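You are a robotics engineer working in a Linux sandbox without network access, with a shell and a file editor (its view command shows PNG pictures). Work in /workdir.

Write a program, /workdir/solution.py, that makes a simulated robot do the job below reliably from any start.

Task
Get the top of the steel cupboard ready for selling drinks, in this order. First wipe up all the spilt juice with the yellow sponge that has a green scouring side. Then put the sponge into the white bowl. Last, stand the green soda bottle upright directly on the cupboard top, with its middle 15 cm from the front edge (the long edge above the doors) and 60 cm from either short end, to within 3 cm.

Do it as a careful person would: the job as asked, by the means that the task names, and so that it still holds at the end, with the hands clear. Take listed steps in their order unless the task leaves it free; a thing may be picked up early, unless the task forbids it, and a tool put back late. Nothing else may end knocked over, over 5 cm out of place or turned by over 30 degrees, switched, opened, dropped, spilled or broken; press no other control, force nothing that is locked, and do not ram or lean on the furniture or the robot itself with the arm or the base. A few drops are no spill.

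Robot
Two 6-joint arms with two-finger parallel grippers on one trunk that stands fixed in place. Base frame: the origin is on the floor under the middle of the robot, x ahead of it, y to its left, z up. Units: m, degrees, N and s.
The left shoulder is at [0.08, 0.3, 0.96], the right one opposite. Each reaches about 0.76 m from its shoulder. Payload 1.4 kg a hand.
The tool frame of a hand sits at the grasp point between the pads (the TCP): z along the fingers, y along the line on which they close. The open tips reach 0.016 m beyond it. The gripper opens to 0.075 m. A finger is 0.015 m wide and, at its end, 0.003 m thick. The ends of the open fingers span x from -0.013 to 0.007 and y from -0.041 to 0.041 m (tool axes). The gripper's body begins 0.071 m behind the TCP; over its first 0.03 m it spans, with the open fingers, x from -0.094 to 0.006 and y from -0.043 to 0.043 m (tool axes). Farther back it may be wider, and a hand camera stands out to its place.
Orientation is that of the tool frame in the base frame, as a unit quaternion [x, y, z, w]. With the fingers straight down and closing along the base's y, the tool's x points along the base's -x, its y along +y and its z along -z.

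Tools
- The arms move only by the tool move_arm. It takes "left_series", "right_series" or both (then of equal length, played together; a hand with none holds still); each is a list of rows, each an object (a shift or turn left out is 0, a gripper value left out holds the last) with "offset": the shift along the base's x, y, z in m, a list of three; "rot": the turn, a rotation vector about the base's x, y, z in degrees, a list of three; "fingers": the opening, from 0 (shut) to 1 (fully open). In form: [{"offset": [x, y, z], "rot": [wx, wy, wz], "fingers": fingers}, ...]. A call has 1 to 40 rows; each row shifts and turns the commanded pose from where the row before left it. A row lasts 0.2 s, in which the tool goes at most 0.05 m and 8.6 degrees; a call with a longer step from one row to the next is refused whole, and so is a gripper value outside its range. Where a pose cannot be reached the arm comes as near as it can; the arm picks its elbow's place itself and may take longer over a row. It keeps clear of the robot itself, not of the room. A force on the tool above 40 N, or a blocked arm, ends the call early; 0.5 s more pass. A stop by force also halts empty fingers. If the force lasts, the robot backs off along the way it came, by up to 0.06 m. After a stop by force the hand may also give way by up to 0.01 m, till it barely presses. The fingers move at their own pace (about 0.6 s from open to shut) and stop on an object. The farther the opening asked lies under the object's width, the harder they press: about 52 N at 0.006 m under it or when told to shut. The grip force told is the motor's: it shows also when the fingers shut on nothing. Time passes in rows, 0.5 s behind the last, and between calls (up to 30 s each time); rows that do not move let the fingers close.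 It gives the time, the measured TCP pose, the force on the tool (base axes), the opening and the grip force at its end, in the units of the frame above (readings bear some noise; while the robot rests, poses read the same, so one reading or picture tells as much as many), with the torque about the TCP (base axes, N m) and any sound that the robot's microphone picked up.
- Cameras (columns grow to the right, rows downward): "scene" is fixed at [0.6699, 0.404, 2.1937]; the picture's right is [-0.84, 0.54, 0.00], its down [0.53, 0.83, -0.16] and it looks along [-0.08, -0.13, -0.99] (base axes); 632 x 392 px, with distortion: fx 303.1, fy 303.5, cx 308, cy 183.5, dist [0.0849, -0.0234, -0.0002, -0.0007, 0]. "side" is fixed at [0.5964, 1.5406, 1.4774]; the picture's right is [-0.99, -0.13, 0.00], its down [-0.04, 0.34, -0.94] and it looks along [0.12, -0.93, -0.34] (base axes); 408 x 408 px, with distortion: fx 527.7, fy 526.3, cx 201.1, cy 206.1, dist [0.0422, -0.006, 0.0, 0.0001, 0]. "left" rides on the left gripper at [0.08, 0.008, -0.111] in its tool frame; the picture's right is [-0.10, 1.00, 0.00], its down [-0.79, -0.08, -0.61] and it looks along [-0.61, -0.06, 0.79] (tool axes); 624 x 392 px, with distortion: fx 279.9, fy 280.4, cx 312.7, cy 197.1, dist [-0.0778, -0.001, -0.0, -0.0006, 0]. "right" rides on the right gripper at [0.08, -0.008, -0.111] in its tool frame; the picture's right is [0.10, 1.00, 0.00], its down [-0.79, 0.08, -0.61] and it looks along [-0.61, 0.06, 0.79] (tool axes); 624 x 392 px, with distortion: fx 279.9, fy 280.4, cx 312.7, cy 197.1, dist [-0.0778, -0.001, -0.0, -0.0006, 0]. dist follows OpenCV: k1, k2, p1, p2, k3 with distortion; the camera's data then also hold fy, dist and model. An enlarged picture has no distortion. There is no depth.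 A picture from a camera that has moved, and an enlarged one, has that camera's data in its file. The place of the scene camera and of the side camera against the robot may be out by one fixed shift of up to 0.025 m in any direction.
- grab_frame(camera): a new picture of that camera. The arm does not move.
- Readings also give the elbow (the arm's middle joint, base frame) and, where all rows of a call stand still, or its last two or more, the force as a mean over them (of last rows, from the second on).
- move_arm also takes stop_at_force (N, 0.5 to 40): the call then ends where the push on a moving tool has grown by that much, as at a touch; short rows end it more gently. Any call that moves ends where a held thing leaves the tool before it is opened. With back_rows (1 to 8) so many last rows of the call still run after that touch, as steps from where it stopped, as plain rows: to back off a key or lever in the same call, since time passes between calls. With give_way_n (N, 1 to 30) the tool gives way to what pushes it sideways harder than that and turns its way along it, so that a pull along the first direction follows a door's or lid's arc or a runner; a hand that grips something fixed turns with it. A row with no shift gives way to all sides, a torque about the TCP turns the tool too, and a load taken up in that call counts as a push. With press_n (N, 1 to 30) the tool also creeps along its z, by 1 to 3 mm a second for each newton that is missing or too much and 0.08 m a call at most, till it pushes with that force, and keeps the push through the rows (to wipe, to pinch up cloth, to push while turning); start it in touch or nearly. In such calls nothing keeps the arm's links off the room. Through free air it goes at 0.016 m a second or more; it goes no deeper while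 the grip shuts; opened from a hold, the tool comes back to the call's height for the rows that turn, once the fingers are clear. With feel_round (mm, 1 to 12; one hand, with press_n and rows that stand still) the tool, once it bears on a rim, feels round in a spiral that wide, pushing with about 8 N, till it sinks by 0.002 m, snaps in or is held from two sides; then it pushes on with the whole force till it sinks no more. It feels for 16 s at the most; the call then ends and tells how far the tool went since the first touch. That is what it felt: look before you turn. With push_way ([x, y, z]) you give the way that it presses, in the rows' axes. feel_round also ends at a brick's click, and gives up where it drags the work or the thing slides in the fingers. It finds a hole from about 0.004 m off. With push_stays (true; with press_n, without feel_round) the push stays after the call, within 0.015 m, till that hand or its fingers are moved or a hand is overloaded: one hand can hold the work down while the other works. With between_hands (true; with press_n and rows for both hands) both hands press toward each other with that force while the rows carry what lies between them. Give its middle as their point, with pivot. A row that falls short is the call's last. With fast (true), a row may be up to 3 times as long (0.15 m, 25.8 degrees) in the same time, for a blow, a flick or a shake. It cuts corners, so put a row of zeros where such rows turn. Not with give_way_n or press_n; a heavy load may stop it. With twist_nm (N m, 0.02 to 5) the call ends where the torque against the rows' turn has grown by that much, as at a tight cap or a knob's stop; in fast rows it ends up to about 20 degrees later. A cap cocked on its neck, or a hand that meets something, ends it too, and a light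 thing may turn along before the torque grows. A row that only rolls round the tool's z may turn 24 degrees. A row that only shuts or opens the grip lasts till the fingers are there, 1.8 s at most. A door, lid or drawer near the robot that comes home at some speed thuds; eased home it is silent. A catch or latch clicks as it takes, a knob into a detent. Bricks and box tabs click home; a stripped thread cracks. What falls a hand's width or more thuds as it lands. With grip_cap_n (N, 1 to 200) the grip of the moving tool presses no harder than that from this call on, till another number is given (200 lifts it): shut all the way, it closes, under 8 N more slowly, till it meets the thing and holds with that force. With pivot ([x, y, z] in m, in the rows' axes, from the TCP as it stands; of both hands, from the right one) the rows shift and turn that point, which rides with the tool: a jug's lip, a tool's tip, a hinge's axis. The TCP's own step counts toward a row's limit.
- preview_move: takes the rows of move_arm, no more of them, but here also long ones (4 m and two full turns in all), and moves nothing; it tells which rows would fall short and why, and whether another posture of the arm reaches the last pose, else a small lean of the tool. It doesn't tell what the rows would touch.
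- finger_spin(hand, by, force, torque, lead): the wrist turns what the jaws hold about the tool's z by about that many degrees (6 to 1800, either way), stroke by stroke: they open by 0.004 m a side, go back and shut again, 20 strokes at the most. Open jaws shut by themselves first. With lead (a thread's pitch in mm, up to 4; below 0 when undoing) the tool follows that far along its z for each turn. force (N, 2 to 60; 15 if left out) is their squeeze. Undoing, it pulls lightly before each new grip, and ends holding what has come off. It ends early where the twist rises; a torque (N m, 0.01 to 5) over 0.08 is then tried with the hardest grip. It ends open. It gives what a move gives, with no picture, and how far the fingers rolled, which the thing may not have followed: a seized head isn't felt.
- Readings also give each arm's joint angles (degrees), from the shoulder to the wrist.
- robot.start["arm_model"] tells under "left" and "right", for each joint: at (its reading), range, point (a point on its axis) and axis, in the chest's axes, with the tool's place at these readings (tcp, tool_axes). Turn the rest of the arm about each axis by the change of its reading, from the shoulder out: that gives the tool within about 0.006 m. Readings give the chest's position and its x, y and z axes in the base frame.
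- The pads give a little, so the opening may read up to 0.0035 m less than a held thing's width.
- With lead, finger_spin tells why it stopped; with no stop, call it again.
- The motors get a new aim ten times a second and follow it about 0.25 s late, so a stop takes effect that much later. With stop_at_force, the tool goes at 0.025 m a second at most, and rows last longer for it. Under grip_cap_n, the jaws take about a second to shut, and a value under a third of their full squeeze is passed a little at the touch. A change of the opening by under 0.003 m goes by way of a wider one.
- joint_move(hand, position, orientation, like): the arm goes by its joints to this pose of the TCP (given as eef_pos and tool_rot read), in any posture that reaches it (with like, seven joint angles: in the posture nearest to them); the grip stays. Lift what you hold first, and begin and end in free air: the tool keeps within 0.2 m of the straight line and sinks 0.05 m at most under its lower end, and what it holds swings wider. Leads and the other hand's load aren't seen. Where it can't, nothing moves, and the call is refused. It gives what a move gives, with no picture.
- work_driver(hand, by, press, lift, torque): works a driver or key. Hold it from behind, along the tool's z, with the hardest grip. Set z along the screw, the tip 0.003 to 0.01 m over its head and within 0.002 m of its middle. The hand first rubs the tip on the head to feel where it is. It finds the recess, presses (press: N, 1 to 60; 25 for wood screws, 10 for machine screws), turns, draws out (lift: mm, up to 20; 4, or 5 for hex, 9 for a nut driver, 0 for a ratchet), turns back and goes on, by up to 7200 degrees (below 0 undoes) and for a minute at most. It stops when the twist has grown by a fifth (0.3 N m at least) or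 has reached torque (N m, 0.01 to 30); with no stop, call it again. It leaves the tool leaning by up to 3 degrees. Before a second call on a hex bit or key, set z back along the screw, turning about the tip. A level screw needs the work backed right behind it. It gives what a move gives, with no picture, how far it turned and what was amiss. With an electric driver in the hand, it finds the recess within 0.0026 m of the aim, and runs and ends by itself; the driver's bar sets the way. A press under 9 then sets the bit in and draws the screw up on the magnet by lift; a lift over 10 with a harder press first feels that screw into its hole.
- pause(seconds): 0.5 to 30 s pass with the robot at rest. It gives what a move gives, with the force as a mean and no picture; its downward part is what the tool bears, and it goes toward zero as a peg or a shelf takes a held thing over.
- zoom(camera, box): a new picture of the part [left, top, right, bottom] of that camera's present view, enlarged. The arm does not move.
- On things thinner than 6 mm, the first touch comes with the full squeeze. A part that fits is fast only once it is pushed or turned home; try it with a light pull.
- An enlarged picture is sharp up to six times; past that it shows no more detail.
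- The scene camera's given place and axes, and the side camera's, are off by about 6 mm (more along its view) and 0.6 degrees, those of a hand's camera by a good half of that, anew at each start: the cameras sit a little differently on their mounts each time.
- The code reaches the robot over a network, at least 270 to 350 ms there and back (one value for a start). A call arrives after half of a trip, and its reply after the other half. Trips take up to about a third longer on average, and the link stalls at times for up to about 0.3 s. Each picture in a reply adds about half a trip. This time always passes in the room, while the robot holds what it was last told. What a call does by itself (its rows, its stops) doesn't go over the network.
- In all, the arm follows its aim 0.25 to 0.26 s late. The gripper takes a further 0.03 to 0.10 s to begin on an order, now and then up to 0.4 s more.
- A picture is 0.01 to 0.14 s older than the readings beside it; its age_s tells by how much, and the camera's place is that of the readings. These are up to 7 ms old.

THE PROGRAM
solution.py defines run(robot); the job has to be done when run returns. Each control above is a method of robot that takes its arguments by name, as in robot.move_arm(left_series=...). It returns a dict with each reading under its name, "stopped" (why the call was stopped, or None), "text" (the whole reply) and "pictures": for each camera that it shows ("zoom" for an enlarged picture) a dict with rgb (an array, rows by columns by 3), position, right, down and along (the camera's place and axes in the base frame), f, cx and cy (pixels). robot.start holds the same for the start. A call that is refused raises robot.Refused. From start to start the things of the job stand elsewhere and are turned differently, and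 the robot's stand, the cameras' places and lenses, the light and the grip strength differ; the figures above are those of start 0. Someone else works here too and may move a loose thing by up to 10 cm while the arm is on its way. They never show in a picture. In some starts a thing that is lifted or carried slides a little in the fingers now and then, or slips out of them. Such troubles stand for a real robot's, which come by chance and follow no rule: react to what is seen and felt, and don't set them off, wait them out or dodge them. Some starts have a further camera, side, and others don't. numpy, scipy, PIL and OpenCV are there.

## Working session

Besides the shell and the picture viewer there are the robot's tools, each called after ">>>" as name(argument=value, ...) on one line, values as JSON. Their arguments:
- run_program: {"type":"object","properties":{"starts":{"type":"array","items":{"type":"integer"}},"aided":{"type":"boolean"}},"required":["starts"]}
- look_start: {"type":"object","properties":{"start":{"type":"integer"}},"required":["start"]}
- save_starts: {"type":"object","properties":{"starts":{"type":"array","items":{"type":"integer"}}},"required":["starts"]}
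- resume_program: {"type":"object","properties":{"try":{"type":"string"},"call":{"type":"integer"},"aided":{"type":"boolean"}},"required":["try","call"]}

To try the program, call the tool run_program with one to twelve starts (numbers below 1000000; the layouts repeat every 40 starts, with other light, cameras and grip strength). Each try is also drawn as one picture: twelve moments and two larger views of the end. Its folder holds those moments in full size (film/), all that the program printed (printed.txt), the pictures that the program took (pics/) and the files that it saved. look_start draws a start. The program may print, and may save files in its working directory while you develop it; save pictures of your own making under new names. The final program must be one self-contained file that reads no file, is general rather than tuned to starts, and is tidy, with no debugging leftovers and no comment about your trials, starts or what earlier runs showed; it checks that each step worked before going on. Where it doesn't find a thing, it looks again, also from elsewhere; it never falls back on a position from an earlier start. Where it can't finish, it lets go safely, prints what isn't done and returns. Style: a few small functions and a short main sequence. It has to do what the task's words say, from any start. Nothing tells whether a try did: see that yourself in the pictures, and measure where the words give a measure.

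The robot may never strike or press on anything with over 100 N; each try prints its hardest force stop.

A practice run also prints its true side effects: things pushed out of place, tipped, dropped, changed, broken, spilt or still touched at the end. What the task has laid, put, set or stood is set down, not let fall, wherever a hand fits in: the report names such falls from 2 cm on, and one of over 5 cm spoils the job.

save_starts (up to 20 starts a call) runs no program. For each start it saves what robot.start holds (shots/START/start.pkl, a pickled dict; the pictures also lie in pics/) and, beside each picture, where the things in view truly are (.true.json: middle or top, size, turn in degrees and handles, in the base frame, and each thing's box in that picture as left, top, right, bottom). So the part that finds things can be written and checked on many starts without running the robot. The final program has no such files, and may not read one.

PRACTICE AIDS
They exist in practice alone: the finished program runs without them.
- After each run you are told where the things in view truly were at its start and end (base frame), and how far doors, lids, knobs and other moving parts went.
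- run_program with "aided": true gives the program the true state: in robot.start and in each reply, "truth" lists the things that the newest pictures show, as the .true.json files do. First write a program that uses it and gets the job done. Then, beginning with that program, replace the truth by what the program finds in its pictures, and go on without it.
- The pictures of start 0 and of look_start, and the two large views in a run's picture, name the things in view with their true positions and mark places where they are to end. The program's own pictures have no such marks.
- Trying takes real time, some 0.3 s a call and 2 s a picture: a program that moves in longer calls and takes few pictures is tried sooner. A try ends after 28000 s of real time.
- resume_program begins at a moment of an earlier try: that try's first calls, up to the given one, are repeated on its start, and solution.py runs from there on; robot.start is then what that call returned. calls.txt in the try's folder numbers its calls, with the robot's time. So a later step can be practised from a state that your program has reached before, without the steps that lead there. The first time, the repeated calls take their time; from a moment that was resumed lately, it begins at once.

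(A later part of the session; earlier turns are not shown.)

>>> run_program(starts=[0,8,2,4], aided=true)

```text
start 0: the program ran to its end; ended at 152 s after 79 calls; force stops 0; side effects: none; picture: runs/014_start0/film.png
truly, at the start (base frame, m): sponge middle [0.548, 0.253, 0.916]; cereal bowl middle [0.725, 0.216, 0.934], turned -179.0 degrees; soda bottle middle [0.57, -0.15, 1.02], turned 0.0 degrees; steel cupboard top top [0.742, 0.1, 0.9], turned -90.0 degrees; plastic plate middle [0.57, -0.15, 0.906], turned 0.0 degrees; dish cloth middle [0.651, 0.519, 0.901]; lid middle [0.57, -0.15, 1.132], turned 0.0 degrees; urn tap lever middle [0.703, -0.28, 1.073], turned to 0.0 degrees (shut 0.0, open 60.0); urn heat dial middle [0.75, -0.22, 0.951], turned to 180.0 degrees (shut 180.0, open 0.0); left steel cupboard sliding door middle [0.492, 0.366, 0.528], slid to 0.0 (shut 0.0, open 0.44); right steel cupboard sliding door middle [0.514, -0.166, 0.528], slid to 0.0 (shut 0.0, open 0.44)
truly, at the end (base frame, m): sponge middle [0.73, 0.216, 0.941]; cereal bowl middle [0.722, 0.216, 0.934], turned -176.0 degrees; soda bottle middle [0.596, 0.097, 1.016], turned 21.0 degrees; steel cupboard top top [0.742, 0.1, 0.9], turned -90.0 degrees; plastic plate middle [0.57, -0.15, 0.906], turned 0.0 degrees; urn tap lever middle [0.703, -0.28, 1.073], turned to 0.0 degrees (shut 0.0, open 60.0); dish cloth middle [0.651, 0.519, 0.901]; lid middle [0.596, 0.097, 1.128], turned 21.0 degrees; urn heat dial middle [0.75, -0.22, 0.951], turned to 180.0 degrees (shut 180.0, open 0.0)
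truly, parts that move: urn tap lever turns from 0 (shut) to 60 (open) degrees: 0 at the start, 0 to 0 on the way, 0 at the end; urn heat dial turns from 180 (shut) to 0 (open) degrees: 180 at the start, 180 to 180 on the way, 180 at the end; left steel cupboard sliding door slides from 0 (shut) to 440 (open) mm: 0 at the start, 0 to 0 on the way, 0 at the end; right steel cupboard sliding door slides from 0 (shut) to 440 (open) mm: 0 at the start, 0 to 0 on the way, 0 at the end; lunch box clip turns from 0 (shut) to 95 (open) degrees: 0 at the start, 0 to 0 on the way, 0 at the end; lunch box lid turns from 0 (shut) to 105 (open) degrees: -0 at the start, -0 to -0 on the way, -0 at the end
The job is done.

start 8: the program ran to its end; ended at 144 s after 73 calls; force stops 0; side effects: sponge was let fall 3 cm into its place; picture: runs/014_start8/film.png
truly, at the start (base frame, m): sponge middle [0.603, 0.264, 0.916]; cereal bowl middle [0.809, 0.237, 0.934], turned 52.0 degrees; soda bottle middle [0.62, -0.15, 1.02], turned 0.0 degrees; steel cupboard top top [0.792, 0.1, 0.9], turned -90.0 degrees; plastic plate middle [0.62, -0.15, 0.906], turned 0.0 degrees; lid middle [0.62, -0.15, 1.132], turned 0.0 degrees; dish cloth middle [0.701, 0.519, 0.901]; left steel cupboard sliding door middle [0.542, 0.366, 0.528], slid to 0.0 (shut 0.0, open 0.44); urn tap lever middle [0.753, -0.28, 1.073], turned to 0.0 degrees (shut 0.0, open 60.0); right steel cupboard sliding door middle [0.564, -0.166, 0.528], slid to 0.0 (shut 0.0, open 0.44); urn heat dial middle [0.8, -0.22, 0.951], turned to 180.0 degrees (shut 180.0, open 0.0)
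truly, at the end (base frame, m): sponge middle [0.814, 0.238, 0.941]; cereal bowl middle [0.809, 0.237, 0.934], turned 52.0 degrees; soda bottle middle [0.642, 0.105, 1.016], turned 21.0 degrees; steel cupboard top top [0.792, 0.1, 0.9], turned -90.0 degrees; plastic plate middle [0.62, -0.15, 0.906], turned 0.0 degrees; lid middle [0.642, 0.105, 1.128], turned 21.0 degrees; dish cloth middle [0.701, 0.519, 0.901]; urn tap lever middle [0.753, -0.28, 1.073], turned to 0.0 degrees (shut 0.0, open 60.0)
truly, parts that move: left steel cupboard sliding door slides from 0 (shut) to 440 (open) mm: 0 at the start, 0 to 0 on the way, 0 at the end; urn tap lever turns from 0 (shut) to 60 (open) degrees: 0 at the start, 0 to 0 on the way, 0 at the end; right steel cupboard sliding door slides from 0 (shut) to 440 (open) mm: 0 at the start, 0 to 0 on the way, 0 at the end; urn heat dial turns from 180 (shut) to 0 (open) degrees: 180 at the start, 180 to 180 on the way, 180 at the end; lunch box clip turns from 0 (shut) to 95 (open) degrees: 0 at the start, 0 to 0 on the way, 0 at the end; lunch box lid turns from 0 (shut) to 105 (open) degrees: -0 at the start, -0 to -0 on the way, -0 at the end
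The job is done.

start 2: the program ran to its end; ended at 137 s after 69 calls; force stops 0; side effects: none; picture: runs/014_start2/film.png
truly, at the start (base frame, m): sponge middle [0.581, 0.319, 0.916]; cereal bowl middle [0.757, 0.272, 0.934], turned -98.0 degrees; soda bottle middle [0.57, -0.1, 1.02], turned 0.0 degrees; steel cupboard top top [0.742, 0.15, 0.9], turned -90.0 degrees; plastic plate middle [0.57, -0.1, 0.906], turned 0.0 degrees; lid middle [0.57, -0.1, 1.132], turned 0.0 degrees; urn tap lever middle [0.703, -0.23, 1.073], turned to 0.0 degrees (shut 0.0, open 60.0); dish cloth middle [0.651, 0.569, 0.901]; urn heat dial middle [0.75, -0.17, 0.951], turned to 180.0 degrees (shut 180.0, open 0.0); left steel cupboard sliding door middle [0.492, 0.416, 0.528], slid to 0.0 (shut 0.0, open 0.44); right steel cupboard sliding door middle [0.514, -0.116, 0.528], slid to 0.0 (shut 0.0, open 0.44)
truly, at the end (base frame, m): sponge middle [0.762, 0.268, 0.941]; cereal bowl middle [0.757, 0.272, 0.934], turned -98.0 degrees; soda bottle middle [0.599, 0.148, 1.016], turned 22.0 degrees; steel cupboard top top [0.742, 0.15, 0.9], turned -90.0 degrees; lid middle [0.599, 0.148, 1.128], turned 22.0 degrees; plastic plate middle [0.57, -0.1, 0.906], turned 0.0 degrees; urn tap lever middle [0.703, -0.23, 1.073], turned to 0.0 degrees (shut 0.0, open 60.0); dish cloth middle [0.651, 0.569, 0.901]
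truly, parts that move: urn tap lever turns from 0 (shut) to 60 (open) degrees: 0 at the start, 0 to 0 on the way, 0 at the end; urn heat dial turns from 180 (shut) to 0 (open) degrees: 180 at the start, 180 to 180 on the way, 180 at the end; left steel cupboard sliding door slides from 0 (shut) to 440 (open) mm: 0 at the start, 0 to 0 on the way, 0 at the end; right steel cupboard sliding door slides from 0 (shut) to 440 (open) mm: 0 at the start, 0 to 0 on the way, 0 at the end; lunch box clip turns from 0 (shut) to 95 (open) degrees: 0 at the start, 0 to 0 on the way, 0 at the end; lunch box lid turns from 0 (shut) to 105 (open) degrees: -0 at the start, -0 to -0 on the way, -0 at the end
The job is done.

start 4: the program ran to its end; ended at 169 s after 85 calls; force stops 0; side effects: none; picture: runs/014_start4/film.png
truly, at the start (base frame, m): sponge middle [0.548, 0.26, 0.916]; cereal bowl middle [0.755, 0.201, 0.934], turned 89.0 degrees; soda bottle middle [0.57, -0.15, 1.02], turned 0.0 degrees; steel cupboard top top [0.742, 0.1, 0.9], turned -90.0 degrees; plastic plate middle [0.57, -0.15, 0.906], turned 0.0 degrees; dish cloth middle [0.651, 0.519, 0.901]; lid middle [0.57, -0.15, 1.132], turned 0.0 degrees; urn tap lever middle [0.703, -0.28, 1.073], turned to 0.0 degrees (shut 0.0, open 60.0); urn heat dial middle [0.75, -0.22, 0.951], turned to 180.0 degrees (shut 180.0, open 0.0); left steel cupboard sliding door middle [0.492, 0.366, 0.528], slid to 0.0 (shut 0.0, open 0.44); right steel cupboard sliding door middle [0.514, -0.166, 0.528], slid to 0.0 (shut 0.0, open 0.44)
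truly, at the end (base frame, m): sponge middle [0.762, 0.202, 0.941]; cereal bowl middle [0.756, 0.201, 0.934], turned 91.0 degrees; soda bottle middle [0.6, 0.097, 1.016], turned 21.0 degrees; steel cupboard top top [0.742, 0.1, 0.9], turned -90.0 degrees; plastic plate middle [0.57, -0.15, 0.906], turned 0.0 degrees; urn tap lever middle [0.703, -0.28, 1.073], turned to 0.0 degrees (shut 0.0, open 60.0); lid middle [0.6, 0.097, 1.128], turned 21.0 degrees; dish cloth middle [0.651, 0.519, 0.901]; urn heat dial middle [0.75, -0.22, 0.951], turned to 180.0 degrees (shut 180.0, open 0.0)
truly, parts that move: urn tap lever turns from 0 (shut) to 60 (open) degrees: 0 at the start, 0 to 0 on the way, 0 at the end; urn heat dial turns from 180 (shut) to 0 (open) degrees: 180 at the start, 180 to 180 on the way, 180 at the end; left steel cupboard sliding door slides from 0 (shut) to 440 (open) mm: 0 at the start, 0 to 0 on the way, 0 at the end; right steel cupboard sliding door slides from 0 (shut) to 440 (open) mm: 0 at the start, 0 to 0 on the way, 0 at the end; lunch box clip turns from 0 (shut) to 95 (open) degrees: 0 at the start, 0 to 0 on the way, 0 at the end; lunch box lid turns from 0 (shut) to 105 (open) degrees: -0 at the start, -0 to -0 on the way, -0 at the end
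The job is done.
```

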